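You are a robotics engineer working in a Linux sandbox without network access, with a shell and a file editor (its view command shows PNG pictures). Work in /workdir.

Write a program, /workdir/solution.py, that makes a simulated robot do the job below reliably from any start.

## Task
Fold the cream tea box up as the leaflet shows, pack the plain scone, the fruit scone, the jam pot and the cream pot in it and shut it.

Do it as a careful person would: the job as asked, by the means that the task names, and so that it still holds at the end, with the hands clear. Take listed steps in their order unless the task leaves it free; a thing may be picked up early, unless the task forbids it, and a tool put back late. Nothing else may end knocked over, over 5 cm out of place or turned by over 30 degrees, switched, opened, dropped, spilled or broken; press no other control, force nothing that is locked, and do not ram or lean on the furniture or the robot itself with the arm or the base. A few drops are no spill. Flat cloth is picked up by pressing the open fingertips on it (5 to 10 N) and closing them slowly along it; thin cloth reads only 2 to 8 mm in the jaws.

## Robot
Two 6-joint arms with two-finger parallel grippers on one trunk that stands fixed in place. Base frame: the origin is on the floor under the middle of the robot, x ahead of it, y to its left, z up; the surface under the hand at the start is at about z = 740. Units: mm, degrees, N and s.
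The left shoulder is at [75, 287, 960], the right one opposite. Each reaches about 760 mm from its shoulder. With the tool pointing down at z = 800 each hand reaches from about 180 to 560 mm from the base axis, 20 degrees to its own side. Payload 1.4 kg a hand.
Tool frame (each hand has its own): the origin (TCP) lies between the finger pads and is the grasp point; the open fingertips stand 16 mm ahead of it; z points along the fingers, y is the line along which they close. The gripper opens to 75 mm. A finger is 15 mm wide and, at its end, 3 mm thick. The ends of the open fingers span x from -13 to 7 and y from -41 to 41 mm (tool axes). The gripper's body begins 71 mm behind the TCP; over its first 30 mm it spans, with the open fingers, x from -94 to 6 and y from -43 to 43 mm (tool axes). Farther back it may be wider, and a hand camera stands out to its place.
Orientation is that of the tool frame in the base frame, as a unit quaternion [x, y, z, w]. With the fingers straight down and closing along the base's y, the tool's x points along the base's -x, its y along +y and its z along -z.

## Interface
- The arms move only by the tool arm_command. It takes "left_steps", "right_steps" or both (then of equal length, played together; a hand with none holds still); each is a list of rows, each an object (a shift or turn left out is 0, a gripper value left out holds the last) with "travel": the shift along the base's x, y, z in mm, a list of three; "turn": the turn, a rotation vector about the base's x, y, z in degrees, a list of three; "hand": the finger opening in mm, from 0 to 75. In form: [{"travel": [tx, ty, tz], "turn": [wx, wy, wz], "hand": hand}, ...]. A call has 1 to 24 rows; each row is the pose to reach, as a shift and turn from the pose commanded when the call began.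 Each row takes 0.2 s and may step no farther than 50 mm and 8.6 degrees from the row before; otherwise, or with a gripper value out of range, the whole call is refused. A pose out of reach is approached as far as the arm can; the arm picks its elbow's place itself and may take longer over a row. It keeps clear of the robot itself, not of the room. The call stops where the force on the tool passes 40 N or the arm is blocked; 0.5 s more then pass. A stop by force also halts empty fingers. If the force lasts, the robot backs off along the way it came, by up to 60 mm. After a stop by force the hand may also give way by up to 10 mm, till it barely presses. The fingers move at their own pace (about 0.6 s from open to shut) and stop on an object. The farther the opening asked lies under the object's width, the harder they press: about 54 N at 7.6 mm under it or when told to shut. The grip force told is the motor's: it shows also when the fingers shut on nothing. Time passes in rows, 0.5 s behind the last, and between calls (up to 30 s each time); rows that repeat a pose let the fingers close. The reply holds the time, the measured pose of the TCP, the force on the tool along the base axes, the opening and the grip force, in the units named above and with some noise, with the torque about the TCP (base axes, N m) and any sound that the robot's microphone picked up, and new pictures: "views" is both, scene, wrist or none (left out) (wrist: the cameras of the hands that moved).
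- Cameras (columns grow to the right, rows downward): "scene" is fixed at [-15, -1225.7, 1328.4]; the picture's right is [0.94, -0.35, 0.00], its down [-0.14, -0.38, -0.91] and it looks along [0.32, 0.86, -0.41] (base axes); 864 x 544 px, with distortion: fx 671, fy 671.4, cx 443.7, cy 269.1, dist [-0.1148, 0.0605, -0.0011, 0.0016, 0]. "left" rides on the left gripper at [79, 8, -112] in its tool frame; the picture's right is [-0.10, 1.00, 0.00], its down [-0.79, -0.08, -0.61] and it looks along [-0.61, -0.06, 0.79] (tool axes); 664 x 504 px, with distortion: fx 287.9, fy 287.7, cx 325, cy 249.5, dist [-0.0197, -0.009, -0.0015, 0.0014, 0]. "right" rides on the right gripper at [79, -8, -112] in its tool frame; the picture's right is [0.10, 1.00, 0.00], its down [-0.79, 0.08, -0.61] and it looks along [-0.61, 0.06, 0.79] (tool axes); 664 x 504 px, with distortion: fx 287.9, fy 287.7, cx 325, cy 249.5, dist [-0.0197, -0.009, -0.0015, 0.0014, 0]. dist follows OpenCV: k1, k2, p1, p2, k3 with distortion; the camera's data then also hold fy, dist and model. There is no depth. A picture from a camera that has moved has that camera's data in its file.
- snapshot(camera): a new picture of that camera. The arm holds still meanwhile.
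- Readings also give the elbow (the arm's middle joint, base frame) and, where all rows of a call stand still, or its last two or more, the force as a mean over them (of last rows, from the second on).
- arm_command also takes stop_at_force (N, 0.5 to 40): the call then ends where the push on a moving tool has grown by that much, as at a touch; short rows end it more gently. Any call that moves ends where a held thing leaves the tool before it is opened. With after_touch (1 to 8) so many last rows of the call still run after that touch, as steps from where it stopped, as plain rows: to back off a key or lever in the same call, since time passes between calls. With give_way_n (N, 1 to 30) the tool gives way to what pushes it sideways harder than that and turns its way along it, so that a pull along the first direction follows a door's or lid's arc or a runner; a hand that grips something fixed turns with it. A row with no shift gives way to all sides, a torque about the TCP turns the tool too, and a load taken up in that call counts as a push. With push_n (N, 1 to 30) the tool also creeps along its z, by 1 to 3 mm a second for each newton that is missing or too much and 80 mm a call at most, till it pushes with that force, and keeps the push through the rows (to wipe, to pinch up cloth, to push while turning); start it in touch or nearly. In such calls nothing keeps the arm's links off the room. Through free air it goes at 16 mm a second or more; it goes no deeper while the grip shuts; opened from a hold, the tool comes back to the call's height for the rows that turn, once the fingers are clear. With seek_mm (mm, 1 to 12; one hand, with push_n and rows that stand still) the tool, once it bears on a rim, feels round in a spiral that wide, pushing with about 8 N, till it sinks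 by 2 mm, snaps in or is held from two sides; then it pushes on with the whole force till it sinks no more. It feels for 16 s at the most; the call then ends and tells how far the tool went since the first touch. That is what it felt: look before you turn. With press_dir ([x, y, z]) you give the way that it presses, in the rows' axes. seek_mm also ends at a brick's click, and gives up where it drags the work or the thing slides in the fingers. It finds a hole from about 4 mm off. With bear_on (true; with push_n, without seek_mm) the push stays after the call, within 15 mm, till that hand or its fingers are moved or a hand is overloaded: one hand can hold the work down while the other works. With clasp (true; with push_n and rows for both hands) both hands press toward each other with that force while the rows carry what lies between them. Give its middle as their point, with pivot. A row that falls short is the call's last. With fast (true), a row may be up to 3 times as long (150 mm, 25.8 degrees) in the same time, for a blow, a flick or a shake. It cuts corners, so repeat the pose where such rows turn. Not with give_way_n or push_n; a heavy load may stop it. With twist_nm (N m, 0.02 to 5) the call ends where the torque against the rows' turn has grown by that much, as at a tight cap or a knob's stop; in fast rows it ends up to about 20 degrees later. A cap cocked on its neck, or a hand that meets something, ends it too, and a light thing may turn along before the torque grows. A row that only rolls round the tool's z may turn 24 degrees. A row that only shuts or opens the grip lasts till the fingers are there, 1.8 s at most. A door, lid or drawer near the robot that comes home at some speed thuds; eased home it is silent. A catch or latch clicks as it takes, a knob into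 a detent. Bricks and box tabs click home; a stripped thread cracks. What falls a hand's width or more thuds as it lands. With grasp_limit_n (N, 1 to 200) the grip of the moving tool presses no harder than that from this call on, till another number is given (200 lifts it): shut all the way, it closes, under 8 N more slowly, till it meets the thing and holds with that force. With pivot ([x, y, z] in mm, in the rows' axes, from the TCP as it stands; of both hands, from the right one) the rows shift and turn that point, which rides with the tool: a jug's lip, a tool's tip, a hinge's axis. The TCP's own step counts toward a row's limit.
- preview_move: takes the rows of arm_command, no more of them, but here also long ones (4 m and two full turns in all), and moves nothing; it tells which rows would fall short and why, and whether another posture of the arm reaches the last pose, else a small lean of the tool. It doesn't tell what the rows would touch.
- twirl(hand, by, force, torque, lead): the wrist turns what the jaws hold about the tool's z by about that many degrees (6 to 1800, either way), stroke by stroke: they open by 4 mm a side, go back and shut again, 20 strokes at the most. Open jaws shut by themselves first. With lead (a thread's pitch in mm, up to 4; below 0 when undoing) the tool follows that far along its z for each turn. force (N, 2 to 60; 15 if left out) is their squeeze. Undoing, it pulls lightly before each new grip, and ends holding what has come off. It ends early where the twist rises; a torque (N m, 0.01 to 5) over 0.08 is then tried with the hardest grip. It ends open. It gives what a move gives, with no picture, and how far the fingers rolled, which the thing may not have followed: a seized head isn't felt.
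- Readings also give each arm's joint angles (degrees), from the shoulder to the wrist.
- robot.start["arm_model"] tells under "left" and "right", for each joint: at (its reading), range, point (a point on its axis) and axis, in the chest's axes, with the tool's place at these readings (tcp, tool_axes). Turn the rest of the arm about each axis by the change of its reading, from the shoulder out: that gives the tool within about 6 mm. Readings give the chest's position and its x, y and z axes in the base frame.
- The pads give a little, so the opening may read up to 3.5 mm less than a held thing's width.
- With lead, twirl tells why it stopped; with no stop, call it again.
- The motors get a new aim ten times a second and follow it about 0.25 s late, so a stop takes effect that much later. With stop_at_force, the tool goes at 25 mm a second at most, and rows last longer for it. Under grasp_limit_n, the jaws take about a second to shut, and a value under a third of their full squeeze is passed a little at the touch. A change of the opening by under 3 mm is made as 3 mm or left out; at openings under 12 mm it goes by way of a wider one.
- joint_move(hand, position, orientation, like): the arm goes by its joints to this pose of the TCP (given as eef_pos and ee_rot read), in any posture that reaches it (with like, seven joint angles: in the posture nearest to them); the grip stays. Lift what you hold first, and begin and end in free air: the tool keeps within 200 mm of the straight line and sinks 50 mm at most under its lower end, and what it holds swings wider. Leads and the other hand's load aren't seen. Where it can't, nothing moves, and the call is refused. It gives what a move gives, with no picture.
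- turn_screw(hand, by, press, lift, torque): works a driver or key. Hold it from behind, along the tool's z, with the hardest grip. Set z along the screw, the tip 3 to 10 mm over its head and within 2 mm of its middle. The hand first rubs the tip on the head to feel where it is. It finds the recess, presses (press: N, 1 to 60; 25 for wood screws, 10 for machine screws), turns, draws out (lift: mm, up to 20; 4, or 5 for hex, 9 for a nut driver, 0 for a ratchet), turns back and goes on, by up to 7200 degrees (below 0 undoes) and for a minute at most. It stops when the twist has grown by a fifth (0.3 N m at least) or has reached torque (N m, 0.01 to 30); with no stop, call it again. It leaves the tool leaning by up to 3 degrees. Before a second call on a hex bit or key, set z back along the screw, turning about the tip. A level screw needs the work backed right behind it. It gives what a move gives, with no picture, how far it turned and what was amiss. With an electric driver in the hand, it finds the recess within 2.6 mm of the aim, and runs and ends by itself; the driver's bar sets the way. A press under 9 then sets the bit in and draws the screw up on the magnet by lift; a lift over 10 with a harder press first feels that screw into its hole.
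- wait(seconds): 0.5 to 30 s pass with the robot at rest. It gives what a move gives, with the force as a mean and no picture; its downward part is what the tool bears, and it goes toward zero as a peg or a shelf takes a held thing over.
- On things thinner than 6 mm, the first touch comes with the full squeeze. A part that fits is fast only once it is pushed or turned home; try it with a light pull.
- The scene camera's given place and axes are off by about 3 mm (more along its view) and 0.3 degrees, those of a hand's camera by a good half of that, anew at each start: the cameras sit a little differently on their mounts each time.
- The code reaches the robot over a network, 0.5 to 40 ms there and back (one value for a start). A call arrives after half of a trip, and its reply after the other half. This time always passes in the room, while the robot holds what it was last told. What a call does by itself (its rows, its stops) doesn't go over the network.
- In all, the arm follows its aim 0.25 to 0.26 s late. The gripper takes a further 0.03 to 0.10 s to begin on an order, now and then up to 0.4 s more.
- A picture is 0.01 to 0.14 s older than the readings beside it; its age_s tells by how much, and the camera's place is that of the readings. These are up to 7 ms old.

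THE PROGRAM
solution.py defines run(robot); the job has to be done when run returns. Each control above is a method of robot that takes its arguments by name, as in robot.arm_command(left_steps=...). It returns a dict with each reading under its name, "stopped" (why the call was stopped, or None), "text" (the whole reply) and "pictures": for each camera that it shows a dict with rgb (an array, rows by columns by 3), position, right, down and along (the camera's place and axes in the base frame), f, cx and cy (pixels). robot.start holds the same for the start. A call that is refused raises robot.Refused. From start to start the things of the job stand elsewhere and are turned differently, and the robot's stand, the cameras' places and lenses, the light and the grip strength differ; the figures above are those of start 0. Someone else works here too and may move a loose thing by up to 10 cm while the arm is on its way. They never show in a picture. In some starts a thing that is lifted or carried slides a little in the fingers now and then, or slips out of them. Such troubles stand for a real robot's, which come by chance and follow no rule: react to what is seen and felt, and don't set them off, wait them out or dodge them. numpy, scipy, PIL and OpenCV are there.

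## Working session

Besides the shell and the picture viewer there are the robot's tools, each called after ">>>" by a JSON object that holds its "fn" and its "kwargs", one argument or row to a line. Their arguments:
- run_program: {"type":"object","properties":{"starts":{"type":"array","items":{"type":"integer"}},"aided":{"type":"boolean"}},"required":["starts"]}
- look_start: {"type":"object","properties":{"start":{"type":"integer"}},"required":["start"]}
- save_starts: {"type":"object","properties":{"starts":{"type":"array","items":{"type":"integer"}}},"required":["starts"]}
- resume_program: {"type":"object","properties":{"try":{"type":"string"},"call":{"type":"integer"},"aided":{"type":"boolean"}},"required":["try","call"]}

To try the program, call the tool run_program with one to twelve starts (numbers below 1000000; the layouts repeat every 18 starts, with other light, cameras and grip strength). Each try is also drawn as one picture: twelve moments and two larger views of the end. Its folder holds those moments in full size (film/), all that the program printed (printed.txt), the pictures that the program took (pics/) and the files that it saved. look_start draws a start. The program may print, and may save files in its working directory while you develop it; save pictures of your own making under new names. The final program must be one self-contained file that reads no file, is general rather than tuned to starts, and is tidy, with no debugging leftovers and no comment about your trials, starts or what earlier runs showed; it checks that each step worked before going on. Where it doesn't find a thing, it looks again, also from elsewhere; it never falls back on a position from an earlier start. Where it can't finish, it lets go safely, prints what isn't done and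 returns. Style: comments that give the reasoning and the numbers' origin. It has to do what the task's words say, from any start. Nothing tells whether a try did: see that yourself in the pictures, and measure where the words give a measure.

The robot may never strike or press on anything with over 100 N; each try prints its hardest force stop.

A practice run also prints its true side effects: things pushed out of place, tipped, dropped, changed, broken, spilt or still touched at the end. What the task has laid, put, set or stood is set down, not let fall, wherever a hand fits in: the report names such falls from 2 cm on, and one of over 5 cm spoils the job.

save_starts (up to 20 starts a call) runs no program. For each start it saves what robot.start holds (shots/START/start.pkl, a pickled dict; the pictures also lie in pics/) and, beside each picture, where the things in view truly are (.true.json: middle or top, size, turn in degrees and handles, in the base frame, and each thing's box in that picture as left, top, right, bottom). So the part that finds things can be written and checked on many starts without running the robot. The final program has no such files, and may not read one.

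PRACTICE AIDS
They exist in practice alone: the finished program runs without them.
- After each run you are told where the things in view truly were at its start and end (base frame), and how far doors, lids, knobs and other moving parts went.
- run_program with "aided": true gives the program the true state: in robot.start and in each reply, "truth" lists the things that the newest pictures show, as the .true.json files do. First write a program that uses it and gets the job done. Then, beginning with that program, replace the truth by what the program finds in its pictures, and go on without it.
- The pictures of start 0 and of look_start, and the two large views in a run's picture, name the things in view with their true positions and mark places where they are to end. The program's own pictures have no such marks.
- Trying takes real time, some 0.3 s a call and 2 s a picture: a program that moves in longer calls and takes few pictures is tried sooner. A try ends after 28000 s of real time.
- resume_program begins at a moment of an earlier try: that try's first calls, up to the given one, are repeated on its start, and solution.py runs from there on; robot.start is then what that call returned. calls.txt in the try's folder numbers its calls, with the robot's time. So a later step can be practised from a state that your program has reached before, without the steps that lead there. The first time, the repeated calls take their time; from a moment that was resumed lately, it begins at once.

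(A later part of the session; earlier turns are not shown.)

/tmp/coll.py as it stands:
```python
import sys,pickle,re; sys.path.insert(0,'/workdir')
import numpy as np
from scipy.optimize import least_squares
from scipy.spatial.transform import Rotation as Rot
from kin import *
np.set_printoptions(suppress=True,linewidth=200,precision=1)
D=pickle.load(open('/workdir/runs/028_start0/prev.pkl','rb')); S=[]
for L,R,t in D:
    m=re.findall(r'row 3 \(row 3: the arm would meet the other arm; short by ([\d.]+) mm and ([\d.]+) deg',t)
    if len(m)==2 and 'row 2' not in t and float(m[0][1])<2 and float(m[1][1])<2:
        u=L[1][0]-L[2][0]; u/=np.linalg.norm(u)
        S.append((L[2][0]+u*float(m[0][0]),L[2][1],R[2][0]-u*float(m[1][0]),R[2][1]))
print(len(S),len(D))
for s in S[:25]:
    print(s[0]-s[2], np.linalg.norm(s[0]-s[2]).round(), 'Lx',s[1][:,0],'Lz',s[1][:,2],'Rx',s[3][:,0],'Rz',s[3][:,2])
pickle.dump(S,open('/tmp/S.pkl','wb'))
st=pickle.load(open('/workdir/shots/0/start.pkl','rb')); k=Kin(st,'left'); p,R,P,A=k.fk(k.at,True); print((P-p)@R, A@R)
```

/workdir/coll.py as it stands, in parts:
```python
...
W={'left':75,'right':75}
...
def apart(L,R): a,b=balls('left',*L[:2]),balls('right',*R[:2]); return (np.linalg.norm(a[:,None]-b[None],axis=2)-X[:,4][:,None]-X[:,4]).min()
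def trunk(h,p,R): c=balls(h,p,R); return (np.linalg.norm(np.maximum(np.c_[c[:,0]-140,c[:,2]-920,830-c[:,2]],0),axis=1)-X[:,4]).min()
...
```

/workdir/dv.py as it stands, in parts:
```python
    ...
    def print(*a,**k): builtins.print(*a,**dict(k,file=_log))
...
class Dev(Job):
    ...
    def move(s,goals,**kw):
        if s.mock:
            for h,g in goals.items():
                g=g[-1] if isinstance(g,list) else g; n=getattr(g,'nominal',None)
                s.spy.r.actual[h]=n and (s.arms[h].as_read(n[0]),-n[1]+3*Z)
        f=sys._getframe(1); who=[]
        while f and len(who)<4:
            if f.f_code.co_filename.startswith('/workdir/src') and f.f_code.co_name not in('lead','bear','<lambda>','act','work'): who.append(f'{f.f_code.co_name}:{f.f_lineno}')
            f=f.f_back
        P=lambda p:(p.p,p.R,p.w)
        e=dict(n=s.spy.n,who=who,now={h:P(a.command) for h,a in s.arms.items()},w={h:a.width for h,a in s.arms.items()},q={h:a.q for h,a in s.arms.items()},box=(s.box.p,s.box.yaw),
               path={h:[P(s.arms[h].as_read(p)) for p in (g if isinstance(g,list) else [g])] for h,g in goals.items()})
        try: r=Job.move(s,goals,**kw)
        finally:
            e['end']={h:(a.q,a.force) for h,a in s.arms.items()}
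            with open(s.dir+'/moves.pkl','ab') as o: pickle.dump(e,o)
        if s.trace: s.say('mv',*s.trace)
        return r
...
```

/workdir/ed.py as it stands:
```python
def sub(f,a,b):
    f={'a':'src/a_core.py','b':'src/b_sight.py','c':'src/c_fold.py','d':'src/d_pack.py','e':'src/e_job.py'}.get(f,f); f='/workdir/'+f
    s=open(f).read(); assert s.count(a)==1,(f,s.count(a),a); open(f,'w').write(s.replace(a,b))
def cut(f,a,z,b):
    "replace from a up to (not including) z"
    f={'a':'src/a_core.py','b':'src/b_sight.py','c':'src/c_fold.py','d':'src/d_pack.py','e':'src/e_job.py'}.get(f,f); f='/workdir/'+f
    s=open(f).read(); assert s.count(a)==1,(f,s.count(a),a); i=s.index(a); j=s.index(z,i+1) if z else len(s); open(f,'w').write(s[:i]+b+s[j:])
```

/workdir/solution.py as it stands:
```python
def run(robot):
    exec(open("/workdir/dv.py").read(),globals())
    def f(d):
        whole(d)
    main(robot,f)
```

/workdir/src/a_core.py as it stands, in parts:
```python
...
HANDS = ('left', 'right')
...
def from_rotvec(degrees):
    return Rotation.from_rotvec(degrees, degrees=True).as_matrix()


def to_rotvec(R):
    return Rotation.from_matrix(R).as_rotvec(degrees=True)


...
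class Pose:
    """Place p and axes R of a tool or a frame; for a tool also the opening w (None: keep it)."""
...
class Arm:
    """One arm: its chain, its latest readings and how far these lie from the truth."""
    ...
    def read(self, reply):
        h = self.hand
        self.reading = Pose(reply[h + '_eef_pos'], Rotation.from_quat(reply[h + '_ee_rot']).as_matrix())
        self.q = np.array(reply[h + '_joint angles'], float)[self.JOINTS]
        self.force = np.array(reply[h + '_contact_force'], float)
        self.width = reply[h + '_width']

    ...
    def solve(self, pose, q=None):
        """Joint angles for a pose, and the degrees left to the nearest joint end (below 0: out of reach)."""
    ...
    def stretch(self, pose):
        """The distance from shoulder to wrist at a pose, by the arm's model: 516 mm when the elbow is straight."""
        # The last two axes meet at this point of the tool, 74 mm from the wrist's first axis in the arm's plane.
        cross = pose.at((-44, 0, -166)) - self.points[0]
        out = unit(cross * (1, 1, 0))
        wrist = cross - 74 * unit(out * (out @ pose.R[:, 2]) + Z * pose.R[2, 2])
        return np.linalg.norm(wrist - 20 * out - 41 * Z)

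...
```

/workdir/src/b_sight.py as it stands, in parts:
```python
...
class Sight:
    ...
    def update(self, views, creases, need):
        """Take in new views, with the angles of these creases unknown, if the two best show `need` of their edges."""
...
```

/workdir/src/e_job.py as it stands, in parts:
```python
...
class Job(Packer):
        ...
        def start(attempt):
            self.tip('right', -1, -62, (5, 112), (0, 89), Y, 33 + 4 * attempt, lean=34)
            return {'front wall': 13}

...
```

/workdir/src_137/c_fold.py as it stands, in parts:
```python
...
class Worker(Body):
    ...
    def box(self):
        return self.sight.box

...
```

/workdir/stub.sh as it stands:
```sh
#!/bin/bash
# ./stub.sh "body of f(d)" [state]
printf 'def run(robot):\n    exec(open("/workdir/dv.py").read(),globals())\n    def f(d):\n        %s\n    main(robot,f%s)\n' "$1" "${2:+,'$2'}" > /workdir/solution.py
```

>>> {"fn": "run_program", "kwargs": {
  "starts": [275,280,281,282,283,284,285,286,287],
  "aided": true
}}

```text
start 275: the program ran to its end; ended at 0 s after 1 calls; force stops 0; side effects: none; picture: runs/139_start275/film.png
truly, at the start (base frame, mm): cream tea box middle [485.0, -126.0, 741.0], turned -176.0 degrees; plain scone middle [474.0, 262.0, 760.0], turned 147.0 degrees; cream tea box inside top [485.0, -128.0, 743.0], turned -176.0 degrees; fruit scone middle [550.0, 213.0, 760.0], turned -173.0 degrees; jam pot middle [330.0, -477.0, 760.0], turned -113.0 degrees; cream pot middle [413.0, -512.0, 759.0], turned -113.0 degrees; cream tea box right front ear middle [372.0, -20.0, 741.0], turned to -0.0 degrees (shut 90.0, open 0.0); cream tea box inner wall middle [475.0, 34.0, 741.0], turned to 0.0 degrees (shut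 90.0, open 0.0); cream tea box wall top middle [476.0, 9.0, 741.0], turned to -0.0 degrees (shut 90.0, open 0.0); cream tea box right back ear middle [387.0, -242.0, 741.0], turned to 0.0 degrees (shut 90.0, open 0.0); cream tea box front wall middle [478.0, -15.0, 741.0], turned to -0.0 degrees (shut 90.0, open 0.0); cream tea box right lid wing middle [403.0, -351.0, 741.0], turned to 0.0 degrees (shut 90.0, open 0.0); cream tea box right side middle [379.0, -133.0, 741.0], turned to 0.0 degrees (shut 90.0, open 0.0); scone tray middle [512.0, 237.0, 745.0], turned -123.0 degrees; cream tea box back wall middle [492.0, -237.0, 741.0], turned to -0.0 degrees (shut 90.0, open 0.0); cream tea box lid middle [498.0, -342.0, 741.0], turned to 0.0 degrees (shut 90.0, open 0.0)
truly, at the end (base frame, mm): cream tea box middle [485.0, -126.0, 741.0], turned -176.0 degrees; plain scone middle [474.0, 262.0, 760.0], turned 147.0 degrees; cream tea box inside top [485.0, -128.0, 743.0], turned -176.0 degrees; fruit scone middle [550.0, 213.0, 760.0], turned -173.0 degrees; jam pot middle [330.0, -477.0, 760.0], turned -113.0 degrees; cream pot middle [413.0, -512.0, 759.0], turned -113.0 degrees; cream tea box right front ear middle [372.0, -20.0, 741.0], turned to -0.0 degrees (shut 90.0, open 0.0); cream tea box inner wall middle [475.0, 34.0, 741.0], turned to 0.0 degrees (shut 90.0, open 0.0); cream tea box wall top middle [476.0, 9.0, 741.0], turned to -0.0 degrees (shut 90.0, open 0.0); cream tea box right back ear middle [387.0, -242.0, 741.0], turned to 0.0 degrees (shut 90.0, open 0.0); cream tea box front wall middle [478.0, -15.0, 741.0], turned to -0.0 degrees (shut 90.0, open 0.0); cream tea box right lid wing middle [403.0, -351.0, 741.0], turned to 0.0 degrees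 (shut 90.0, open 0.0); cream tea box right side middle [379.0, -133.0, 741.0], turned to 0.0 degrees (shut 90.0, open 0.0); scone tray middle [512.0, 237.0, 745.0], turned -123.0 degrees; cream tea box back wall middle [492.0, -237.0, 741.0], turned to -0.0 degrees (shut 90.0, open 0.0); cream tea box lid middle [498.0, -342.0, 741.0], turned to 0.0 degrees (shut 90.0, open 0.0)
truly, parts that move: cream tea box right front ear turns from 90 (shut) to 0 (open) degrees: -0 at the start, -0 to -0 on the way, -0 at the end; cream tea box inner wall turns from 90 (shut) to 0 (open) degrees: 0 at the start, 0 to 0 on the way, 0 at the end; cream tea box wall top turns from 90 (shut) to 0 (open) degrees: -0 at the start, -0 to -0 on the way, -0 at the end; cream tea box right back ear turns from 90 (shut) to 0 (open) degrees: 0 at the start, 0 to 0 on the way, 0 at the end; cream tea box front wall turns from 90 (shut) to 0 (open) degrees: -0 at the start, -0 to -0 on the way, -0 at the end; cream tea box right lid wing turns from 90 (shut) to 0 (open) degrees: 0 at the start, 0 to 0 on the way, 0 at the end; cream tea box right side turns from 90 (shut) to 0 (open) degrees: 0 at the start, 0 to 0 on the way, 0 at the end; cream tea box back wall turns from 90 (shut) to 0 (open) degrees: -0 at the start, -0 to -0 on the way, -0 at the end
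FAILED AttributeError("'NoneType' object has no attribute 'p'")

start 280: the program ran to its end; ended at 0 s after 1 calls; force stops 0; side effects: none; picture: runs/139_start280/film.png
truly, at the start (base frame, mm): cream tea box middle [447.0, 31.0, 741.0], turned 159.0 degrees; plain scone middle [517.0, 343.0, 760.0], turned 10.0 degrees; cream tea box inside top [446.0, 30.0, 743.0], turned 159.0 degrees; fruit scone middle [428.0, 327.0, 760.0], turned 50.0 degrees; jam pot middle [393.0, -477.0, 760.0], turned -13.0 degrees; cream pot middle [413.0, -389.0, 759.0], turned -13.0 degrees; cream tea box right front ear middle [390.0, 175.0, 741.0], turned to -0.0 degrees (shut 90.0, open 0.0); cream tea box right side middle [348.0, 70.0, 741.0], turned to 0.0 degrees (shut 90.0, open 0.0); cream tea box front wall middle [487.0, 134.0, 741.0], turned to -0.0 degrees (shut 90.0, open 0.0); cream tea box right lid wing middle [277.0, -138.0, 741.0], turned to 0.0 degrees (shut 90.0, open 0.0); cream tea box wall top middle [496.0, 157.0, 741.0], turned to 0.0 degrees (shut 90.0, open 0.0); cream tea box inner wall middle [505.0, 180.0, 741.0], turned to 0.0 degrees (shut 90.0, open 0.0); cream tea box lid middle [368.0, -170.0, 741.0], turned to 0.0 degrees (shut 90.0, open 0.0); cream tea box right back ear middle [308.0, -33.0, 741.0], turned to 0.0 degrees (shut 90.0, open 0.0); cream tea box back wall middle [406.0, -72.0, 741.0], turned to -0.0 degrees (shut 90.0, open 0.0); cream tea box lid flap middle [331.0, -264.0, 741.0], turned to 0.0 degrees (shut 90.0, open 0.0)
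truly, at the end (base frame, mm): cream tea box middle [447.0, 31.0, 741.0], turned 159.0 degrees; plain scone middle [517.0, 343.0, 760.0], turned 10.0 degrees; cream tea box inside top [446.0, 30.0, 743.0], turned 159.0 degrees; fruit scone middle [428.0, 327.0, 760.0], turned 50.0 degrees; jam pot middle [393.0, -477.0, 760.0], turned -13.0 degrees; cream pot middle [413.0, -389.0, 759.0], turned -13.0 degrees; cream tea box right front ear middle [390.0, 175.0, 741.0], turned to -0.0 degrees (shut 90.0, open 0.0); cream tea box right side middle [348.0, 70.0, 741.0], turned to 0.0 degrees (shut 90.0, open 0.0); cream tea box front wall middle [487.0, 134.0, 741.0], turned to -0.0 degrees (shut 90.0, open 0.0); cream tea box right lid wing middle [277.0, -138.0, 741.0], turned to 0.0 degrees (shut 90.0, open 0.0); cream tea box wall top middle [496.0, 157.0, 741.0], turned to 0.0 degrees (shut 90.0, open 0.0); cream tea box inner wall middle [505.0, 180.0, 741.0], turned to 0.0 degrees (shut 90.0, open 0.0); cream tea box lid middle [368.0, -170.0, 741.0], turned to 0.0 degrees (shut 90.0, open 0.0); cream tea box right back ear middle [308.0, -33.0, 741.0], turned to 0.0 degrees (shut 90.0, open 0.0); cream tea box back wall middle [406.0, -72.0, 741.0], turned to -0.0 degrees (shut 90.0, open 0.0); cream tea box lid flap middle [331.0, -264.0, 741.0], turned to 0.0 degrees (shut 90.0, open 0.0)
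truly, parts that move: cream tea box right front ear turns from 90 (shut) to 0 (open) degrees: -0 at the start, -0 to -0 on the way, -0 at the end; cream tea box right side turns from 90 (shut) to 0 (open) degrees: 0 at the start, 0 to 0 on the way, 0 at the end; cream tea box front wall turns from 90 (shut) to 0 (open) degrees: -0 at the start, -0 to -0 on the way, -0 at the end; cream tea box right lid wing turns from 90 (shut) to 0 (open) degrees: 0 at the start, 0 to 0 on the way, 0 at the end; cream tea box wall top turns from 90 (shut) to 0 (open) degrees: 0 at the start, 0 to 0 on the way, 0 at the end; cream tea box inner wall turns from 90 (shut) to 0 (open) degrees: 0 at the start, 0 to 0 on the way, 0 at the end; cream tea box lid turns from 90 (shut) to 0 (open) degrees: 0 at the start, 0 to 0 on the way, 0 at the end; cream tea box right back ear turns from 90 (shut) to 0 (open) degrees: 0 at the start, 0 to 0 on the way, 0 at the end
FAILED AttributeError("'NoneType' object has no attribute 'p'")

start 281: the program ran to its end; ended at 0 s after 1 calls; force stops 0; side effects: none; picture: runs/139_start281/film.png
truly, at the start (base frame, mm): cream tea box middle [479.0, 52.0, 741.0], turned 150.0 degrees; plain scone middle [481.0, 409.0, 760.0], turned -23.0 degrees; cream tea box inside top [478.0, 51.0, 743.0], turned 150.0 degrees; fruit scone middle [398.0, 444.0, 760.0], turned 17.0 degrees; jam pot middle [559.0, -417.0, 760.0], turned -17.0 degrees; cream pot middle [585.0, -331.0, 759.0], turned -17.0 degrees; cream tea box right side middle [388.0, 105.0, 741.0], turned to 0.0 degrees (shut 90.0, open 0.0); cream tea box right back ear middle [333.0, 10.0, 741.0], turned to 0.0 degrees (shut 90.0, open 0.0); cream tea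 box right front ear middle [445.0, 203.0, 741.0], turned to -0.0 degrees (shut 90.0, open 0.0); cream tea box back wall middle [423.0, -44.0, 741.0], turned to -0.0 degrees (shut 90.0, open 0.0); preserves tray middle [572.0, -374.0, 745.0], turned -17.0 degrees; cream tea box right lid wing middle [286.0, -88.0, 741.0], turned to 0.0 degrees (shut 90.0, open 0.0); cream tea box front wall middle [535.0, 148.0, 741.0], turned to -0.0 degrees (shut 90.0, open 0.0); cream tea box wall top middle [548.0, 169.0, 741.0], turned to 0.0 degrees (shut 90.0, open 0.0); cream tea box lid flap middle [319.0, -222.0, 741.0], turned to 0.0 degrees (shut 90.0, open 0.0); cream tea box inner wall middle [560.0, 190.0, 741.0], turned to 0.0 degrees (shut 90.0, open 0.0)
truly, at the end (base frame, mm): cream tea box middle [479.0, 52.0, 741.0], turned 150.0 degrees; plain scone middle [481.0, 409.0, 760.0], turned -23.0 degrees; cream tea box inside top [478.0, 51.0, 743.0], turned 150.0 degrees; fruit scone middle [398.0, 444.0, 760.0], turned 17.0 degrees; jam pot middle [559.0, -417.0, 760.0], turned -17.0 degrees; cream pot middle [585.0, -331.0, 759.0], turned -17.0 degrees; cream tea box right side middle [388.0, 105.0, 741.0], turned to 0.0 degrees (shut 90.0, open 0.0); cream tea box right back ear middle [333.0, 10.0, 741.0], turned to 0.0 degrees (shut 90.0, open 0.0); cream tea box right front ear middle [445.0, 203.0, 741.0], turned to -0.0 degrees (shut 90.0, open 0.0); cream tea box back wall middle [423.0, -44.0, 741.0], turned to -0.0 degrees (shut 90.0, open 0.0); preserves tray middle [572.0, -374.0, 745.0], turned -17.0 degrees; cream tea box right lid wing middle [286.0, -88.0, 741.0], turned to 0.0 degrees (shut 90.0, open 0.0); cream tea box front wall middle [535.0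, 148.0, 741.0], turned to -0.0 degrees (shut 90.0, open 0.0); cream tea box wall top middle [548.0, 169.0, 741.0], turned to 0.0 degrees (shut 90.0, open 0.0); cream tea box lid flap middle [319.0, -222.0, 741.0], turned to 0.0 degrees (shut 90.0, open 0.0); cream tea box inner wall middle [560.0, 190.0, 741.0], turned to 0.0 degrees (shut 90.0, open 0.0)
truly, parts that move: cream tea box right side turns from 90 (shut) to 0 (open) degrees: 0 at the start, 0 to 0 on the way, 0 at the end; cream tea box right back ear turns from 90 (shut) to 0 (open) degrees: 0 at the start, 0 to 0 on the way, 0 at the end; cream tea box right front ear turns from 90 (shut) to 0 (open) degrees: -0 at the start, -0 to -0 on the way, -0 at the end; cream tea box back wall turns from 90 (shut) to 0 (open) degrees: -0 at the start, -0 to -0 on the way, -0 at the end; cream tea box right lid wing turns from 90 (shut) to 0 (open) degrees: 0 at the start, 0 to 0 on the way, 0 at the end; cream tea box front wall turns from 90 (shut) to 0 (open) degrees: -0 at the start, -0 to -0 on the way, -0 at the end; cream tea box wall top turns from 90 (shut) to 0 (open) degrees: 0 at the start, 0 to 0 on the way, 0 at the end; cream tea box lid flap turns from 90 (shut) to 0 (open) degrees: 0 at the start, 0 to 0 on the way, 0 at the end
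FAILED AttributeError("'NoneType' object has no attribute 'p'")

start 282: the program ran to its end; ended at 0 s after 1 calls; force stops 0; side effects: none; picture: runs/139_start282/film.png
truly, at the start (base frame, mm): cream tea box middle [419.0, -43.0, 741.0], turned -178.0 degrees; plain scone middle [363.0, 320.0, 760.0], turned 107.0 degrees; cream tea box inside top [419.0, -44.0, 743.0], turned -178.0 degrees; fruit scone middle [390.0, 234.0, 760.0], turned 147.0 degrees; jam pot middle [436.0, -469.0, 760.0], turned -161.0 degrees; cream pot middle [466.0, -554.0, 759.0], turned -161.0 degrees; cream tea box right front ear middle [310.0, 67.0, 741.0], turned to -0.0 degrees (shut 90.0, open 0.0); cream tea box right side middle [314.0, -46.0, 741.0], turned to 0.0 degrees (shut 90.0, open 0.0); cream tea box right lid wing middle [331.0, -265.0, 741.0], turned to 0.0 degrees (shut 90.0, open 0.0); cream tea box right back ear middle [318.0, -156.0, 741.0], turned to 0.0 degrees (shut 90.0, open 0.0); cream tea box front wall middle [416.0, 68.0, 741.0], turned to -0.0 degrees (shut 90.0, open 0.0); cream tea box wall top middle [415.0, 93.0, 741.0], turned to 0.0 degrees (shut 90.0, open 0.0); cream tea box inner wall middle [414.0, 117.0, 741.0], turned to 0.0 degrees (shut 90.0, open 0.0); cream tea box lid middle [427.0, -259.0, 741.0], turned to 0.0 degrees (shut 90.0, open 0.0); cream tea box back wall middle [423.0, -153.0, 741.0], turned to -0.0 degrees (shut 90.0, open 0.0); cream tea box lid flap middle [430.0, -360.0, 741.0], turned to 0.0 degrees (shut 90.0, open 0.0)
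truly, at the end (base frame, mm): cream tea box middle [419.0, -43.0, 741.0], turned -178.0 degrees; plain scone middle [363.0, 320.0, 760.0], turned 107.0 degrees; cream tea box inside top [419.0, -44.0, 743.0], turned -178.0 degrees; fruit scone middle [390.0, 234.0, 760.0], turned 147.0 degrees; jam pot middle [436.0, -469.0, 760.0], turned -161.0 degrees; cream pot middle [466.0, -554.0, 759.0], turned -161.0 degrees; cream tea box right front ear middle [310.0, 67.0, 741.0], turned to -0.0 degrees (shut 90.0, open 0.0); cream tea box right side middle [314.0, -46.0, 741.0], turned to 0.0 degrees (shut 90.0, open 0.0); cream tea box right lid wing middle [331.0, -265.0, 741.0], turned to 0.0 degrees (shut 90.0, open 0.0); cream tea box right back ear middle [318.0, -156.0, 741.0], turned to 0.0 degrees (shut 90.0, open 0.0); cream tea box front wall middle [416.0, 68.0, 741.0], turned to -0.0 degrees (shut 90.0, open 0.0); cream tea box wall top middle [415.0, 93.0, 741.0], turned to 0.0 degrees (shut 90.0, open 0.0); cream tea box inner wall middle [414.0, 117.0, 741.0], turned to 0.0 degrees (shut 90.0, open 0.0); cream tea box lid middle [427.0, -259.0, 741.0], turned to 0.0 degrees (shut 90.0, open 0.0); cream tea box back wall middle [423.0, -153.0, 741.0], turned to -0.0 degrees (shut 90.0, open 0.0); cream tea box lid flap middle [430.0, -360.0, 741.0], turned to 0.0 degrees (shut 90.0, open 0.0)
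truly, parts that move: cream tea box right front ear turns from 90 (shut) to 0 (open) degrees: -0 at the start, -0 to -0 on the way, -0 at the end; cream tea box right side turns from 90 (shut) to 0 (open) degrees: 0 at the start, 0 to 0 on the way, 0 at the end; cream tea box right lid wing turns from 90 (shut) to 0 (open) degrees: 0 at the start, 0 to 0 on the way, 0 at the end; cream tea box right back ear turns from 90 (shut) to 0 (open) degrees: 0 at the start, 0 to 0 on the way, 0 at the end; cream tea box front wall turns from 90 (shut) to 0 (open) degrees: -0 at the start, -0 to -0 on the way, -0 at the end; cream tea box wall top turns from 90 (shut) to 0 (open) degrees: 0 at the start, 0 to 0 on the way, 0 at the end; cream tea box inner wall turns from 90 (shut) to 0 (open) degrees: 0 at the start, 0 to 0 on the way, 0 at the end; cream tea box lid turns from 90 (shut) to 0 (open) degrees: 0 at the start, 0 to 0 on the way, 0 at the end
FAILED AttributeError("'NoneType' object has no attribute 'p'")

start 283: the program ran to its end; ended at 0 s after 1 calls; force stops 0; side effects: none; picture: runs/139_start283/film.png
truly, at the start (base frame, mm): cream tea box middle [374.0, 17.0, 741.0], turned 174.0 degrees; plain scone middle [545.0, 281.0, 760.0], turned -9.0 degrees; cream tea box inside top [374.0, 15.0, 743.0], turned 174.0 degrees; fruit scone middle [456.0, 295.0, 760.0], turned 31.0 degrees; jam pot middle [455.0, -515.0, 760.0], turned 11.0 degrees; cream pot middle [438.0, -426.0, 759.0], turned 11.0 degrees; cream tea box lid middle [350.0, -198.0, 741.0], turned to 0.0 degrees (shut 90.0, open 0.0); cream tea box right front ear middle [281.0, 141.0, 741.0], turned to -0.0 degrees (shut 90.0, open 0.0); cream tea box front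 wall middle [386.0, 127.0, 741.0], turned to -0.0 degrees (shut 90.0, open 0.0); cream tea box lid flap middle [339.0, -298.0, 741.0], turned to 0.0 degrees (shut 90.0, open 0.0); cream tea box right lid wing middle [254.0, -190.0, 741.0], turned to 0.0 degrees (shut 90.0, open 0.0); cream tea box wall top middle [389.0, 152.0, 741.0], turned to -0.0 degrees (shut 90.0, open 0.0); cream tea box right side middle [269.0, 29.0, 741.0], turned to 0.0 degrees (shut 90.0, open 0.0); cream tea box inner wall middle [391.0, 176.0, 741.0], turned to 0.0 degrees (shut 90.0, open 0.0); cream tea box left lid wing middle [445.0, -211.0, 741.0], turned to 0.0 degrees (shut 90.0, open 0.0); cream tea box back wall middle [362.0, -93.0, 741.0], turned to -0.0 degrees (shut 90.0, open 0.0)
truly, at the end (base frame, mm): cream tea box middle [374.0, 17.0, 741.0], turned 174.0 degrees; plain scone middle [545.0, 281.0, 760.0], turned -9.0 degrees; cream tea box inside top [374.0, 15.0, 743.0], turned 174.0 degrees; fruit scone middle [456.0, 295.0, 760.0], turned 31.0 degrees; jam pot middle [455.0, -515.0, 760.0], turned 11.0 degrees; cream pot middle [438.0, -426.0, 759.0], turned 11.0 degrees; cream tea box lid middle [350.0, -198.0, 741.0], turned to 0.0 degrees (shut 90.0, open 0.0); cream tea box right front ear middle [281.0, 141.0, 741.0], turned to -0.0 degrees (shut 90.0, open 0.0); cream tea box front wall middle [386.0, 127.0, 741.0], turned to -0.0 degrees (shut 90.0, open 0.0); cream tea box lid flap middle [339.0, -298.0, 741.0], turned to 0.0 degrees (shut 90.0, open 0.0); cream tea box right lid wing middle [254.0, -190.0, 741.0], turned to 0.0 degrees (shut 90.0, open 0.0); cream tea box wall top middle [389.0, 152.0, 741.0], turned to -0.0 degrees (shut 90.0, open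 0.0); cream tea box right side middle [269.0, 29.0, 741.0], turned to 0.0 degrees (shut 90.0, open 0.0); cream tea box inner wall middle [391.0, 176.0, 741.0], turned to 0.0 degrees (shut 90.0, open 0.0); cream tea box left lid wing middle [445.0, -211.0, 741.0], turned to 0.0 degrees (shut 90.0, open 0.0); cream tea box back wall middle [362.0, -93.0, 741.0], turned to -0.0 degrees (shut 90.0, open 0.0)
truly, parts that move: cream tea box lid turns from 90 (shut) to 0 (open) degrees: 0 at the start, 0 to 0 on the way, 0 at the end; cream tea box right front ear turns from 90 (shut) to 0 (open) degrees: -0 at the start, -0 to -0 on the way, -0 at the end; cream tea box front wall turns from 90 (shut) to 0 (open) degrees: -0 at the start, -0 to -0 on the way, -0 at the end; cream tea box lid flap turns from 90 (shut) to 0 (open) degrees: 0 at the start, 0 to 0 on the way, 0 at the end; cream tea box right lid wing turns from 90 (shut) to 0 (open) degrees: 0 at the start, 0 to 0 on the way, 0 at the end; cream tea box wall top turns from 90 (shut) to 0 (open) degrees: -0 at the start, -0 to -0 on the way, -0 at the end; cream tea box right side turns from 90 (shut) to 0 (open) degrees: 0 at the start, 0 to 0 on the way, 0 at the end; cream tea box inner wall turns from 90 (shut) to 0 (open) degrees: 0 at the start, 0 to 0 on the way, 0 at the end
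FAILED AttributeError("'NoneType' object has no attribute 'p'")

start 284: the program ran to its end; ended at 0 s after 1 calls; force stops 0; side effects: none; picture: runs/139_start284/film.png
truly, at the start (base frame, mm): cream tea box middle [387.0, 86.0, 741.0], turned 155.0 degrees; plain scone middle [335.0, 439.0, 760.0], turned -108.0 degrees; cream tea box inside top [386.0, 84.0, 743.0], turned 155.0 degrees; fruit scone middle [363.0, 524.0, 760.0], turned -68.0 degrees; jam pot middle [491.0, -341.0, 760.0], turned 63.0 degrees; cream pot middle [411.0, -299.0, 759.0], turned 63.0 degrees; cream tea box right front ear middle [339.0, 232.0, 741.0], turned to -0.0 degrees (shut 90.0, open 0.0); cream tea box lid middle [296.0, -111.0, 741.0], turned to 0.0 degrees (shut 90.0, open 0.0); cream tea box left lid wing middle [381.0, -154.0, 741.0], turned to 0.0 degrees (shut 90.0, open 0.0); cream tea box back wall middle [340.0, -15.0, 741.0], turned to -0.0 degrees (shut 90.0, open 0.0); cream tea box right side middle [291.0, 130.0, 741.0], turned to 0.0 degrees (shut 90.0, open 0.0); cream tea box left back ear middle [436.0, -59.0, 741.0], turned to 0.0 degrees (shut 90.0, open 0.0); cream tea box right lid wing middle [207.0, -73.0, 741.0], turned to 0.0 degrees (shut 90.0, open 0.0); cream tea box front wall middle [434.0, 186.0, 741.0], turned to -0.0 degrees (shut 90.0, open 0.0); cream tea box lid flap middle [253.0, -202.0, 741.0], turned to 0.0 degrees (shut 90.0, open 0.0); cream tea box wall top middle [444.0, 209.0, 741.0], turned to 0.0 degrees (shut 90.0, open 0.0)
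truly, at the end (base frame, mm): cream tea box middle [387.0, 86.0, 741.0], turned 155.0 degrees; plain scone middle [335.0, 439.0, 760.0], turned -108.0 degrees; cream tea box inside top [386.0, 84.0, 743.0], turned 155.0 degrees; fruit scone middle [363.0, 524.0, 760.0], turned -68.0 degrees; jam pot middle [491.0, -341.0, 760.0], turned 63.0 degrees; cream pot middle [411.0, -299.0, 759.0], turned 63.0 degrees; cream tea box right front ear middle [339.0, 232.0, 741.0], turned to -0.0 degrees (shut 90.0, open 0.0); cream tea box lid middle [296.0, -111.0, 741.0], turned to 0.0 degrees (shut 90.0, open 0.0); cream tea box left lid wing middle [381.0, -154.0, 741.0], turned to 0.0 degrees (shut 90.0, open 0.0); cream tea box back wall middle [340.0, -15.0, 741.0], turned to -0.0 degrees (shut 90.0, open 0.0); cream tea box right side middle [291.0, 130.0, 741.0], turned to 0.0 degrees (shut 90.0, open 0.0); cream tea box left back ear middle [436.0, -59.0, 741.0], turned to 0.0 degrees (shut 90.0, open 0.0); cream tea box right lid wing middle [207.0, -73.0, 741.0], turned to 0.0 degrees (shut 90.0, open 0.0); cream tea box front wall middle [434.0, 186.0, 741.0], turned to -0.0 degrees (shut 90.0, open 0.0); cream tea box lid flap middle [253.0, -202.0, 741.0], turned to 0.0 degrees (shut 90.0, open 0.0); cream tea box wall top middle [444.0, 209.0, 741.0], turned to 0.0 degrees (shut 90.0, open 0.0)
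truly, parts that move: cream tea box right front ear turns from 90 (shut) to 0 (open) degrees: -0 at the start, -0 to -0 on the way, -0 at the end; cream tea box lid turns from 90 (shut) to 0 (open) degrees: 0 at the start, 0 to 0 on the way, 0 at the end; cream tea box left lid wing turns from 90 (shut) to 0 (open) degrees: 0 at the start, 0 to 0 on the way, 0 at the end; cream tea box back wall turns from 90 (shut) to 0 (open) degrees: -0 at the start, -0 to -0 on the way, -0 at the end; cream tea box right side turns from 90 (shut) to 0 (open) degrees: 0 at the start, 0 to 0 on the way, 0 at the end; cream tea box left back ear turns from 90 (shut) to 0 (open) degrees: 0 at the start, 0 to 0 on the way, 0 at the end; cream tea box right lid wing turns from 90 (shut) to 0 (open) degrees: 0 at the start, 0 to 0 on the way, 0 at the end; cream tea box front wall turns from 90 (shut) to 0 (open) degrees: -0 at the start, -0 to -0 on the way, -0 at the end
FAILED AttributeError("'NoneType' object has no attribute 'p'")

start 285: the program ran to its end; ended at 0 s after 1 calls; force stops 0; side effects: none; picture: runs/139_start285/film.png
truly, at the start (base frame, mm): cream tea box middle [349.0, 75.0, 741.0], turned -160.0 degrees; plain scone middle [282.0, 422.0, 760.0], turned 167.0 degrees; cream tea box inside top [350.0, 74.0, 743.0], turned -160.0 degrees; fruit scone middle [370.0, 402.0, 760.0], turned -153.0 degrees; jam pot middle [317.0, -351.0, 760.0], turned -123.0 degrees; cream pot middle [392.0, -400.0, 759.0], turned -123.0 degrees; cream tea box left front ear middle [411.0, 217.0, 741.0], turned to -0.0 degrees (shut 90.0, open 0.0); cream tea box wall top middle [304.0, 203.0, 741.0], turned to 0.0 degrees (shut 90.0, open 0.0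); cream tea box inner wall middle [296.0, 226.0, 741.0], turned to 0.0 degrees (shut 90.0, open 0.0); cream tea box front wall middle [312.0, 180.0, 741.0], turned to -0.0 degrees (shut 90.0, open 0.0); cream tea box left side middle [449.0, 111.0, 741.0], turned to 0.0 degrees (shut 90.0, open 0.0); cream tea box right back ear middle [287.0, -64.0, 741.0], turned to 0.0 degrees (shut 90.0, open 0.0); cream tea box right front ear middle [212.0, 146.0, 741.0], turned to -0.0 degrees (shut 90.0, open 0.0); scone tray middle [326.0, 412.0, 745.0], turned -103.0 degrees; cream tea box right lid wing middle [333.0, -163.0, 741.0], turned to 0.0 degrees (shut 90.0, open 0.0); cream tea box right side middle [250.0, 40.0, 741.0], turned to 0.0 degrees (shut 90.0, open 0.0)
truly, at the end (base frame, mm): cream tea box middle [349.0, 75.0, 741.0], turned -160.0 degrees; plain scone middle [282.0, 422.0, 760.0], turned 167.0 degrees; cream tea box inside top [350.0, 74.0, 743.0], turned -160.0 degrees; fruit scone middle [370.0, 402.0, 760.0], turned -153.0 degrees; jam pot middle [317.0, -351.0, 760.0], turned -123.0 degrees; cream pot middle [392.0, -400.0, 759.0], turned -123.0 degrees; cream tea box left front ear middle [411.0, 217.0, 741.0], turned to -0.0 degrees (shut 90.0, open 0.0); cream tea box wall top middle [304.0, 203.0, 741.0], turned to 0.0 degrees (shut 90.0, open 0.0); cream tea box inner wall middle [296.0, 226.0, 741.0], turned to 0.0 degrees (shut 90.0, open 0.0); cream tea box front wall middle [312.0, 180.0, 741.0], turned to -0.0 degrees (shut 90.0, open 0.0); cream tea box left side middle [449.0, 111.0, 741.0], turned to 0.0 degrees (shut 90.0, open 0.0); cream tea box right back ear middle [287.0, -64.0, 741.0], turned to 0.0 degrees (shut 90.0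, open 0.0); cream tea box right front ear middle [212.0, 146.0, 741.0], turned to -0.0 degrees (shut 90.0, open 0.0); scone tray middle [326.0, 412.0, 745.0], turned -103.0 degrees; cream tea box right lid wing middle [333.0, -163.0, 741.0], turned to 0.0 degrees (shut 90.0, open 0.0); cream tea box right side middle [250.0, 40.0, 741.0], turned to 0.0 degrees (shut 90.0, open 0.0)
truly, parts that move: cream tea box left front ear turns from 90 (shut) to 0 (open) degrees: -0 at the start, -0 to -0 on the way, -0 at the end; cream tea box wall top turns from 90 (shut) to 0 (open) degrees: 0 at the start, 0 to 0 on the way, 0 at the end; cream tea box inner wall turns from 90 (shut) to 0 (open) degrees: 0 at the start, 0 to 0 on the way, 0 at the end; cream tea box front wall turns from 90 (shut) to 0 (open) degrees: -0 at the start, -0 to -0 on the way, -0 at the end; cream tea box left side turns from 90 (shut) to 0 (open) degrees: 0 at the start, 0 to 0 on the way, 0 at the end; cream tea box right back ear turns from 90 (shut) to 0 (open) degrees: 0 at the start, 0 to 0 on the way, 0 at the end; cream tea box right front ear turns from 90 (shut) to 0 (open) degrees: -0 at the start, -0 to -0 on the way, -0 at the end; cream tea box right lid wing turns from 90 (shut) to 0 (open) degrees: 0 at the start, 0 to 0 on the way, 0 at the end
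FAILED AttributeError("'NoneType' object has no attribute 'p'")

start 286: the program ran to its end; ended at 0 s after 1 calls; force stops 0; side effects: none; picture: runs/139_start286/film.png
truly, at the start (base frame, mm): cream tea box middle [460.0, 31.0, 741.0], turned -175.0 degrees; plain scone middle [413.0, 387.0, 760.0], turned 106.0 degrees; cream tea box inside top [460.0, 30.0, 743.0], turned -175.0 degrees; fruit scone middle [438.0, 301.0, 760.0], turned 146.0 degrees; jam pot middle [548.0, -452.0, 760.0], turned 62.0 degrees; cream pot middle [469.0, -410.0, 759.0], turned 62.0 degrees; cream tea box right front ear middle [345.0, 134.0, 741.0], turned to -0.0 degrees (shut 90.0, open 0.0); cream tea box right side middle [355.0, 22.0, 741.0], turned to 0.0 degrees (shut 90.0, open 0.0); cream tea box right back ear middle [365.0, -88.0, 741.0], turned to 0.0 degrees (shut 90.0, open 0.0); cream tea box front wall middle [450.0, 142.0, 741.0], turned to -0.0 degrees (shut 90.0, open 0.0); cream tea box wall top middle [448.0, 166.0, 741.0], turned to -0.0 degrees (shut 90.0, open 0.0); cream tea box right lid wing middle [385.0, -196.0, 741.0], turned to 0.0 degrees (shut 90.0, open 0.0); cream tea box inner wall middle [445.0, 191.0, 741.0], turned to 0.0 degrees (shut 90.0, open 0.0); cream tea box back wall middle [470.0, -79.0, 741.0], turned to -0.0 degrees (shut 90.0, open 0.0); cream tea box lid middle [480.0, -184.0, 741.0], turned to 0.0 degrees (shut 90.0, open 0.0); scone tray middle [425.0, 344.0, 745.0], turned -164.0 degrees
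truly, at the end (base frame, mm): cream tea box middle [460.0, 31.0, 741.0], turned -175.0 degrees; plain scone middle [413.0, 387.0, 760.0], turned 106.0 degrees; cream tea box inside top [460.0, 30.0, 743.0], turned -175.0 degrees; fruit scone middle [438.0, 301.0, 760.0], turned 146.0 degrees; jam pot middle [548.0, -452.0, 760.0], turned 62.0 degrees; cream pot middle [469.0, -410.0, 759.0], turned 62.0 degrees; cream tea box right front ear middle [345.0, 134.0, 741.0], turned to -0.0 degrees (shut 90.0, open 0.0); cream tea box right side middle [355.0, 22.0, 741.0], turned to 0.0 degrees (shut 90.0, open 0.0); cream tea box right back ear middle [365.0, -88.0, 741.0], turned to 0.0 degrees (shut 90.0, open 0.0); cream tea box front wall middle [450.0, 142.0, 741.0], turned to -0.0 degrees (shut 90.0, open 0.0); cream tea box wall top middle [448.0, 166.0, 741.0], turned to -0.0 degrees (shut 90.0, open 0.0); cream tea box right lid wing middle [385.0, -196.0, 741.0], turned to 0.0 degrees (shut 90.0, open 0.0); cream tea box inner wall middle [445.0, 191.0, 741.0], turned to 0.0 degrees (shut 90.0, open 0.0); cream tea box back wall middle [470.0, -79.0, 741.0], turned to -0.0 degrees (shut 90.0, open 0.0); cream tea box lid middle [480.0, -184.0, 741.0], turned to 0.0 degrees (shut 90.0, open 0.0); scone tray middle [425.0, 344.0, 745.0], turned -164.0 degrees
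truly, parts that move: cream tea box right front ear turns from 90 (shut) to 0 (open) degrees: -0 at the start, -0 to -0 on the way, -0 at the end; cream tea box right side turns from 90 (shut) to 0 (open) degrees: 0 at the start, 0 to 0 on the way, 0 at the end; cream tea box right back ear turns from 90 (shut) to 0 (open) degrees: 0 at the start, 0 to 0 on the way, 0 at the end; cream tea box front wall turns from 90 (shut) to 0 (open) degrees: -0 at the start, -0 to -0 on the way, -0 at the end; cream tea box wall top turns from 90 (shut) to 0 (open) degrees: -0 at the start, -0 to -0 on the way, -0 at the end; cream tea box right lid wing turns from 90 (shut) to 0 (open) degrees: 0 at the start, 0 to 0 on the way, 0 at the end; cream tea box inner wall turns from 90 (shut) to 0 (open) degrees: 0 at the start, 0 to 0 on the way, 0 at the end; cream tea box back wall turns from 90 (shut) to 0 (open) degrees: -0 at the start, -0 to -0 on the way, -0 at the end
FAILED AttributeError("'NoneType' object has no attribute 'p'")

start 287: the program ran to its end; ended at 0 s after 1 calls; force stops 0; side effects: none; picture: runs/139_start287/film.png
truly, at the start (base frame, mm): cream tea box middle [371.0, 101.0, 741.0], turned -174.0 degrees; plain scone middle [483.0, 448.0, 760.0], turned 44.0 degrees; cream tea box inside top [371.0, 99.0, 743.0], turned -174.0 degrees; fruit scone middle [419.0, 386.0, 760.0], turned 84.0 degrees; jam pot middle [398.0, -328.0, 760.0], turned 144.0 degrees; cream pot middle [344.0, -401.0, 759.0], turned 144.0 degrees; cream tea box right back ear middle [276.0, -19.0, 741.0], turned to 0.0 degrees (shut 90.0, open 0.0); cream tea box right lid wing middle [296.0, -127.0, 741.0], turned to 0.0 degrees (shut 90.0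, open 0.0); cream tea box back wall middle [381.0, -10.0, 741.0], turned to -0.0 degrees (shut 90.0, open 0.0); cream tea box right front ear middle [255.0, 203.0, 741.0], turned to -0.0 degrees (shut 90.0, open 0.0); cream tea box right side middle [266.0, 90.0, 741.0], turned to 0.0 degrees (shut 90.0, open 0.0); cream tea box front wall middle [360.0, 211.0, 741.0], turned to -0.0 degrees (shut 90.0, open 0.0); cream tea box lid middle [392.0, -115.0, 741.0], turned to 0.0 degrees (shut 90.0, open 0.0); cream tea box wall top middle [358.0, 236.0, 741.0], turned to 0.0 degrees (shut 90.0, open 0.0); cream tea box inner wall middle [355.0, 260.0, 741.0], turned to 0.0 degrees (shut 90.0, open 0.0); cream tea box lid flap middle [401.0, -215.0, 741.0], turned to 0.0 degrees (shut 90.0, open 0.0)
truly, at the end (base frame, mm): cream tea box middle [371.0, 101.0, 741.0], turned -174.0 degrees; plain scone middle [483.0, 448.0, 760.0], turned 44.0 degrees; cream tea box inside top [371.0, 99.0, 743.0], turned -174.0 degrees; fruit scone middle [419.0, 386.0, 760.0], turned 84.0 degrees; jam pot middle [398.0, -328.0, 760.0], turned 144.0 degrees; cream pot middle [344.0, -401.0, 759.0], turned 144.0 degrees; cream tea box right back ear middle [276.0, -19.0, 741.0], turned to 0.0 degrees (shut 90.0, open 0.0); cream tea box right lid wing middle [296.0, -127.0, 741.0], turned to 0.0 degrees (shut 90.0, open 0.0); cream tea box back wall middle [381.0, -10.0, 741.0], turned to -0.0 degrees (shut 90.0, open 0.0); cream tea box right front ear middle [255.0, 203.0, 741.0], turned to -0.0 degrees (shut 90.0, open 0.0); cream tea box right side middle [266.0, 90.0, 741.0], turned to 0.0 degrees (shut 90.0, open 0.0); cream tea box front wall middle [360.0, 211.0, 741.0],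 turned to -0.0 degrees (shut 90.0, open 0.0); cream tea box lid middle [392.0, -115.0, 741.0], turned to 0.0 degrees (shut 90.0, open 0.0); cream tea box wall top middle [358.0, 236.0, 741.0], turned to 0.0 degrees (shut 90.0, open 0.0); cream tea box inner wall middle [355.0, 260.0, 741.0], turned to 0.0 degrees (shut 90.0, open 0.0); cream tea box lid flap middle [401.0, -215.0, 741.0], turned to 0.0 degrees (shut 90.0, open 0.0)
truly, parts that move: cream tea box right back ear turns from 90 (shut) to 0 (open) degrees: 0 at the start, 0 to 0 on the way, 0 at the end; cream tea box right lid wing turns from 90 (shut) to 0 (open) degrees: 0 at the start, 0 to 0 on the way, 0 at the end; cream tea box back wall turns from 90 (shut) to 0 (open) degrees: -0 at the start, -0 to -0 on the way, -0 at the end; cream tea box right front ear turns from 90 (shut) to 0 (open) degrees: -0 at the start, -0 to -0 on the way, -0 at the end; cream tea box right side turns from 90 (shut) to 0 (open) degrees: 0 at the start, 0 to 0 on the way, 0 at the end; cream tea box front wall turns from 90 (shut) to 0 (open) degrees: -0 at the start, -0 to -0 on the way, -0 at the end; cream tea box lid turns from 90 (shut) to 0 (open) degrees: 0 at the start, 0 to 0 on the way, 0 at the end; cream tea box wall top turns from 90 (shut) to 0 (open) degrees: 0 at the start, 0 to 0 on the way, 0 at the end
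FAILED AttributeError("'NoneType' object has no attribute 'p'")
```

```bash
cd /workdir && python3 - <<'E'
exec(open('/workdir/ed.py').read())
sub('dv.py','box=(s.box.p,s.box.yaw),','box=s.box and (s.box.p,s.box.yaw),')
E
cat > au.py <<'E'
# margin audit: python3 au.py 140 141 ...
import sys,glob,pickle,collections,numpy as np
from multiprocessing import Pool
for f in sorted(glob.glob('/workdir/src/*.py')): exec(open(f).read())
import coll
st=pickle.load(open('/workdir/shots/0/start.pkl','rb')); A={h:Arm(st,h) for h in HANDS}
def load(f):
    with open(f,'rb') as o:
        while True:
            try: yield pickle.load(o)
            except EOFError: return
def one(f):
    out=[]
    for e in load(f):
        now={h:Pose(*p) for h,p in e['now'].items()}; q=dict(e['q']); w=dict(e['w']); n=max(map(len,e['path'].values()))
        r=dict(joint=(99,),stretch=(99,),apart=(99,),trunk=(99,))
        for i in range(n):
            goal={h:Pose(*p[min(i,len(p)-1)]) for h,p in e['path'].items()}
            rv={h:to_rotvec(g.R@now[h].R.T) for h,g in goal.items()}
            m=int(max(max(np.linalg.norm(g.p-now[h].p)/60,np.linalg.norm(rv[h])/25) for h,g in goal.items()))+1
            for j in range(1,m+1):
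                p=dict(now)
                for h,g in goal.items():
                    p[h]=Pose(now[h].p+(g.p-now[h].p)*j/m,from_rotvec(rv[h]*j/m)@now[h].R); w[h]=w[h] if g.w is None else g.w
                    q[h],mg=A[h].solve(p[h],q[h]); k=np.minimum(q[h]-A[h].range[:,0],A[h].range[:,1]-q[h]).argmin()
                    r['joint']=min(r['joint'],(round(mg,1),f'{h[0]}{k+1}',i)); r['stretch']=min(r['stretch'],(round(513-A[h].stretch(p[h])),h[0],i))
                coll.W.update(w)
                for h in goal: r['trunk']=min(r['trunk'],(round(coll.trunk(h,p[h].p,p[h].R)),h[0],i))
                if np.linalg.norm(p['left'].p-p['right'].p)<330: r['apart']=min(r['apart'],(round(coll.apart((p['left'].p,p['left'].R),(p['right'].p,p['right'].R))),'',i))
            now.update(goal)
        out.append((f.split('/')[-2].split('start')[1],e['n'],e['who'],r))
    return out
if __name__=='__main__':
    fs=[f for a in sys.argv[1:] for f in sorted(glob.glob(f'/workdir/runs/{a}*/moves.pkl'))]; R=[]
    new=[f for f in fs if not glob.glob(f+'.au')]
    for f,r in zip(new,Pool().map(one,new)): pickle.dump(r,open(f+'.au','wb'))
    for f in fs: R+=pickle.load(open(f+'.au','rb'))
    for kind,lim in (('joint',8),('stretch',10),('apart',8),('trunk',4)):
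        G=collections.defaultdict(dict)
        for s,n,who,r in R:
            key='<'.join(x if i==0 else x.split(':')[0] for i,x in enumerate([x for x in who if not x.startswith(('travel','go:','approach'))][:2]))+('*' if who[0].startswith('travel') else '')
            G[key][s]=min(G[key].get(s,(99,)),r[kind]+(n,))
        print('==',kind)
        for key,d in sorted(G.items(),key=lambda kv:min(kv[1].values())[0]):
            v=sorted((x,s) for s,x in d.items())
            if v[0][0][0]<lim: print(' ',key,f'n={len(v)} med={v[len(v)//2][0][0]}',' '.join(f'{x[0]}{x[1]}[{x[2]}]@{s}/{x[-1]}' for x,s in v[:3] if len(x)>3))
E
nproc; ./stub.sh "whole(d)"
```

```text
2
```

>>> {"fn": "run_program", "kwargs": {
  "starts": [275],
  "aided": true
}}

```text
start 275: the program ran to its end; ended at 858 s after 471 calls; force stops 0; side effects: none; picture: runs/140_start275/film.png
truly, at the start (base frame, mm): cream tea box middle [485.0, -126.0, 741.0], turned -176.0 degrees; plain scone middle [474.0, 262.0, 760.0], turned 147.0 degrees; cream tea box inside top [485.0, -128.0, 743.0], turned -176.0 degrees; fruit scone middle [550.0, 213.0, 760.0], turned -173.0 degrees; jam pot middle [330.0, -477.0, 760.0], turned -113.0 degrees; cream pot middle [413.0, -512.0, 759.0], turned -113.0 degrees; cream tea box right front ear middle [372.0, -20.0, 741.0], turned to -0.0 degrees (shut 90.0, open 0.0); cream tea box inner wall middle [475.0, 34.0, 741.0], turned to 0.0 degrees (shut 90.0, open 0.0); cream tea box wall top middle [476.0, 9.0, 741.0], turned to -0.0 degrees (shut 90.0, open 0.0); cream tea box right back ear middle [387.0, -242.0, 741.0], turned to 0.0 degrees (shut 90.0, open 0.0); cream tea box front wall middle [478.0, -15.0, 741.0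], turned to -0.0 degrees (shut 90.0, open 0.0); cream tea box right lid wing middle [403.0, -351.0, 741.0], turned to 0.0 degrees (shut 90.0, open 0.0); cream tea box right side middle [379.0, -133.0, 741.0], turned to 0.0 degrees (shut 90.0, open 0.0); scone tray middle [512.0, 237.0, 745.0], turned -123.0 degrees; cream tea box back wall middle [492.0, -237.0, 741.0], turned to -0.0 degrees (shut 90.0, open 0.0); cream tea box lid middle [498.0, -342.0, 741.0], turned to 0.0 degrees (shut 90.0, open 0.0)
truly, at the end (base frame, mm): cream tea box inside top [384.0, 48.0, 743.0], turned 174.0 degrees; cream tea box wall top middle [394.0, 135.0, 785.0], turned to 88.9 degrees (shut 90.0, open 0.0); cream tea box right side middle [301.0, 59.0, 763.0], turned to 89.6 degrees (shut 90.0, open 0.0); cream tea box right lid wing middle [305.0, 54.0, 765.0], turned to 90.1 degrees (shut 90.0, open 0.0); cream tea box lid middle [384.0, 43.0, 781.0], turned to 95.0 degrees (shut 90.0, open 0.0); cream tea box right back ear middle [316.0, -29.0, 763.0], turned to 89.7 degrees (shut 90.0, open 0.0); cream tea box inner wall middle [393.0, 131.0, 763.0], turned to 90.2 degrees (shut 90.0, open 0.0); cream tea box front wall middle [394.0, 139.0, 763.0], turned to 89.3 degrees (shut 90.0, open 0.0); cream tea box lid flap middle [393.0, 127.0, 761.0], turned to 84.6 degrees (shut 90.0, open 0.0); cream tea box back wall middle [375.0, -40.0, 763.0], turned to 87.2 degrees (shut 90.0, open 0.0); cream tea box left side middle [468.0, 41.0, 763.0], turned to 89.6 degrees (shut 90.0, open 0.0); scone tray middle [512.0, 237.0, 745.0], turned -123.0 degrees; box leaflet middle [705.0, -105.0, 873.0], turned -86.0 degrees; preserves tray middle [372.0, -494.0, 745.0], turned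 -113.0 degrees
truly, parts that move: cream tea box right front ear turns from 90 (shut) to 0 (open) degrees: -0 at the start, -30.2 to 142 on the way, 89.5 at the end; cream tea box inner wall turns from 90 (shut) to 0 (open) degrees: 0 at the start, 0 to 109.8 on the way, 90.2 at the end; cream tea box wall top turns from 90 (shut) to 0 (open) degrees: -0 at the start, -0.3 to 97.5 on the way, 88.9 at the end; cream tea box right back ear turns from 90 (shut) to 0 (open) degrees: 0 at the start, -30.1 to 149 on the way, 89.7 at the end; cream tea box front wall turns from 90 (shut) to 0 (open) degrees: -0 at the start, -0.1 to 90.5 on the way, 89.3 at the end; cream tea box right lid wing turns from 90 (shut) to 0 (open) degrees: 0 at the start, 0 to 151.4 on the way, 90.1 at the end; cream tea box right side turns from 90 (shut) to 0 (open) degrees: 0 at the start, 0 to 147.1 on the way, 89.6 at the end; cream tea box back wall turns from 90 (shut) to 0 (open) degrees: -0 at the start, -1.6 to 90.8 on the way, 87.2 at the end
done
```

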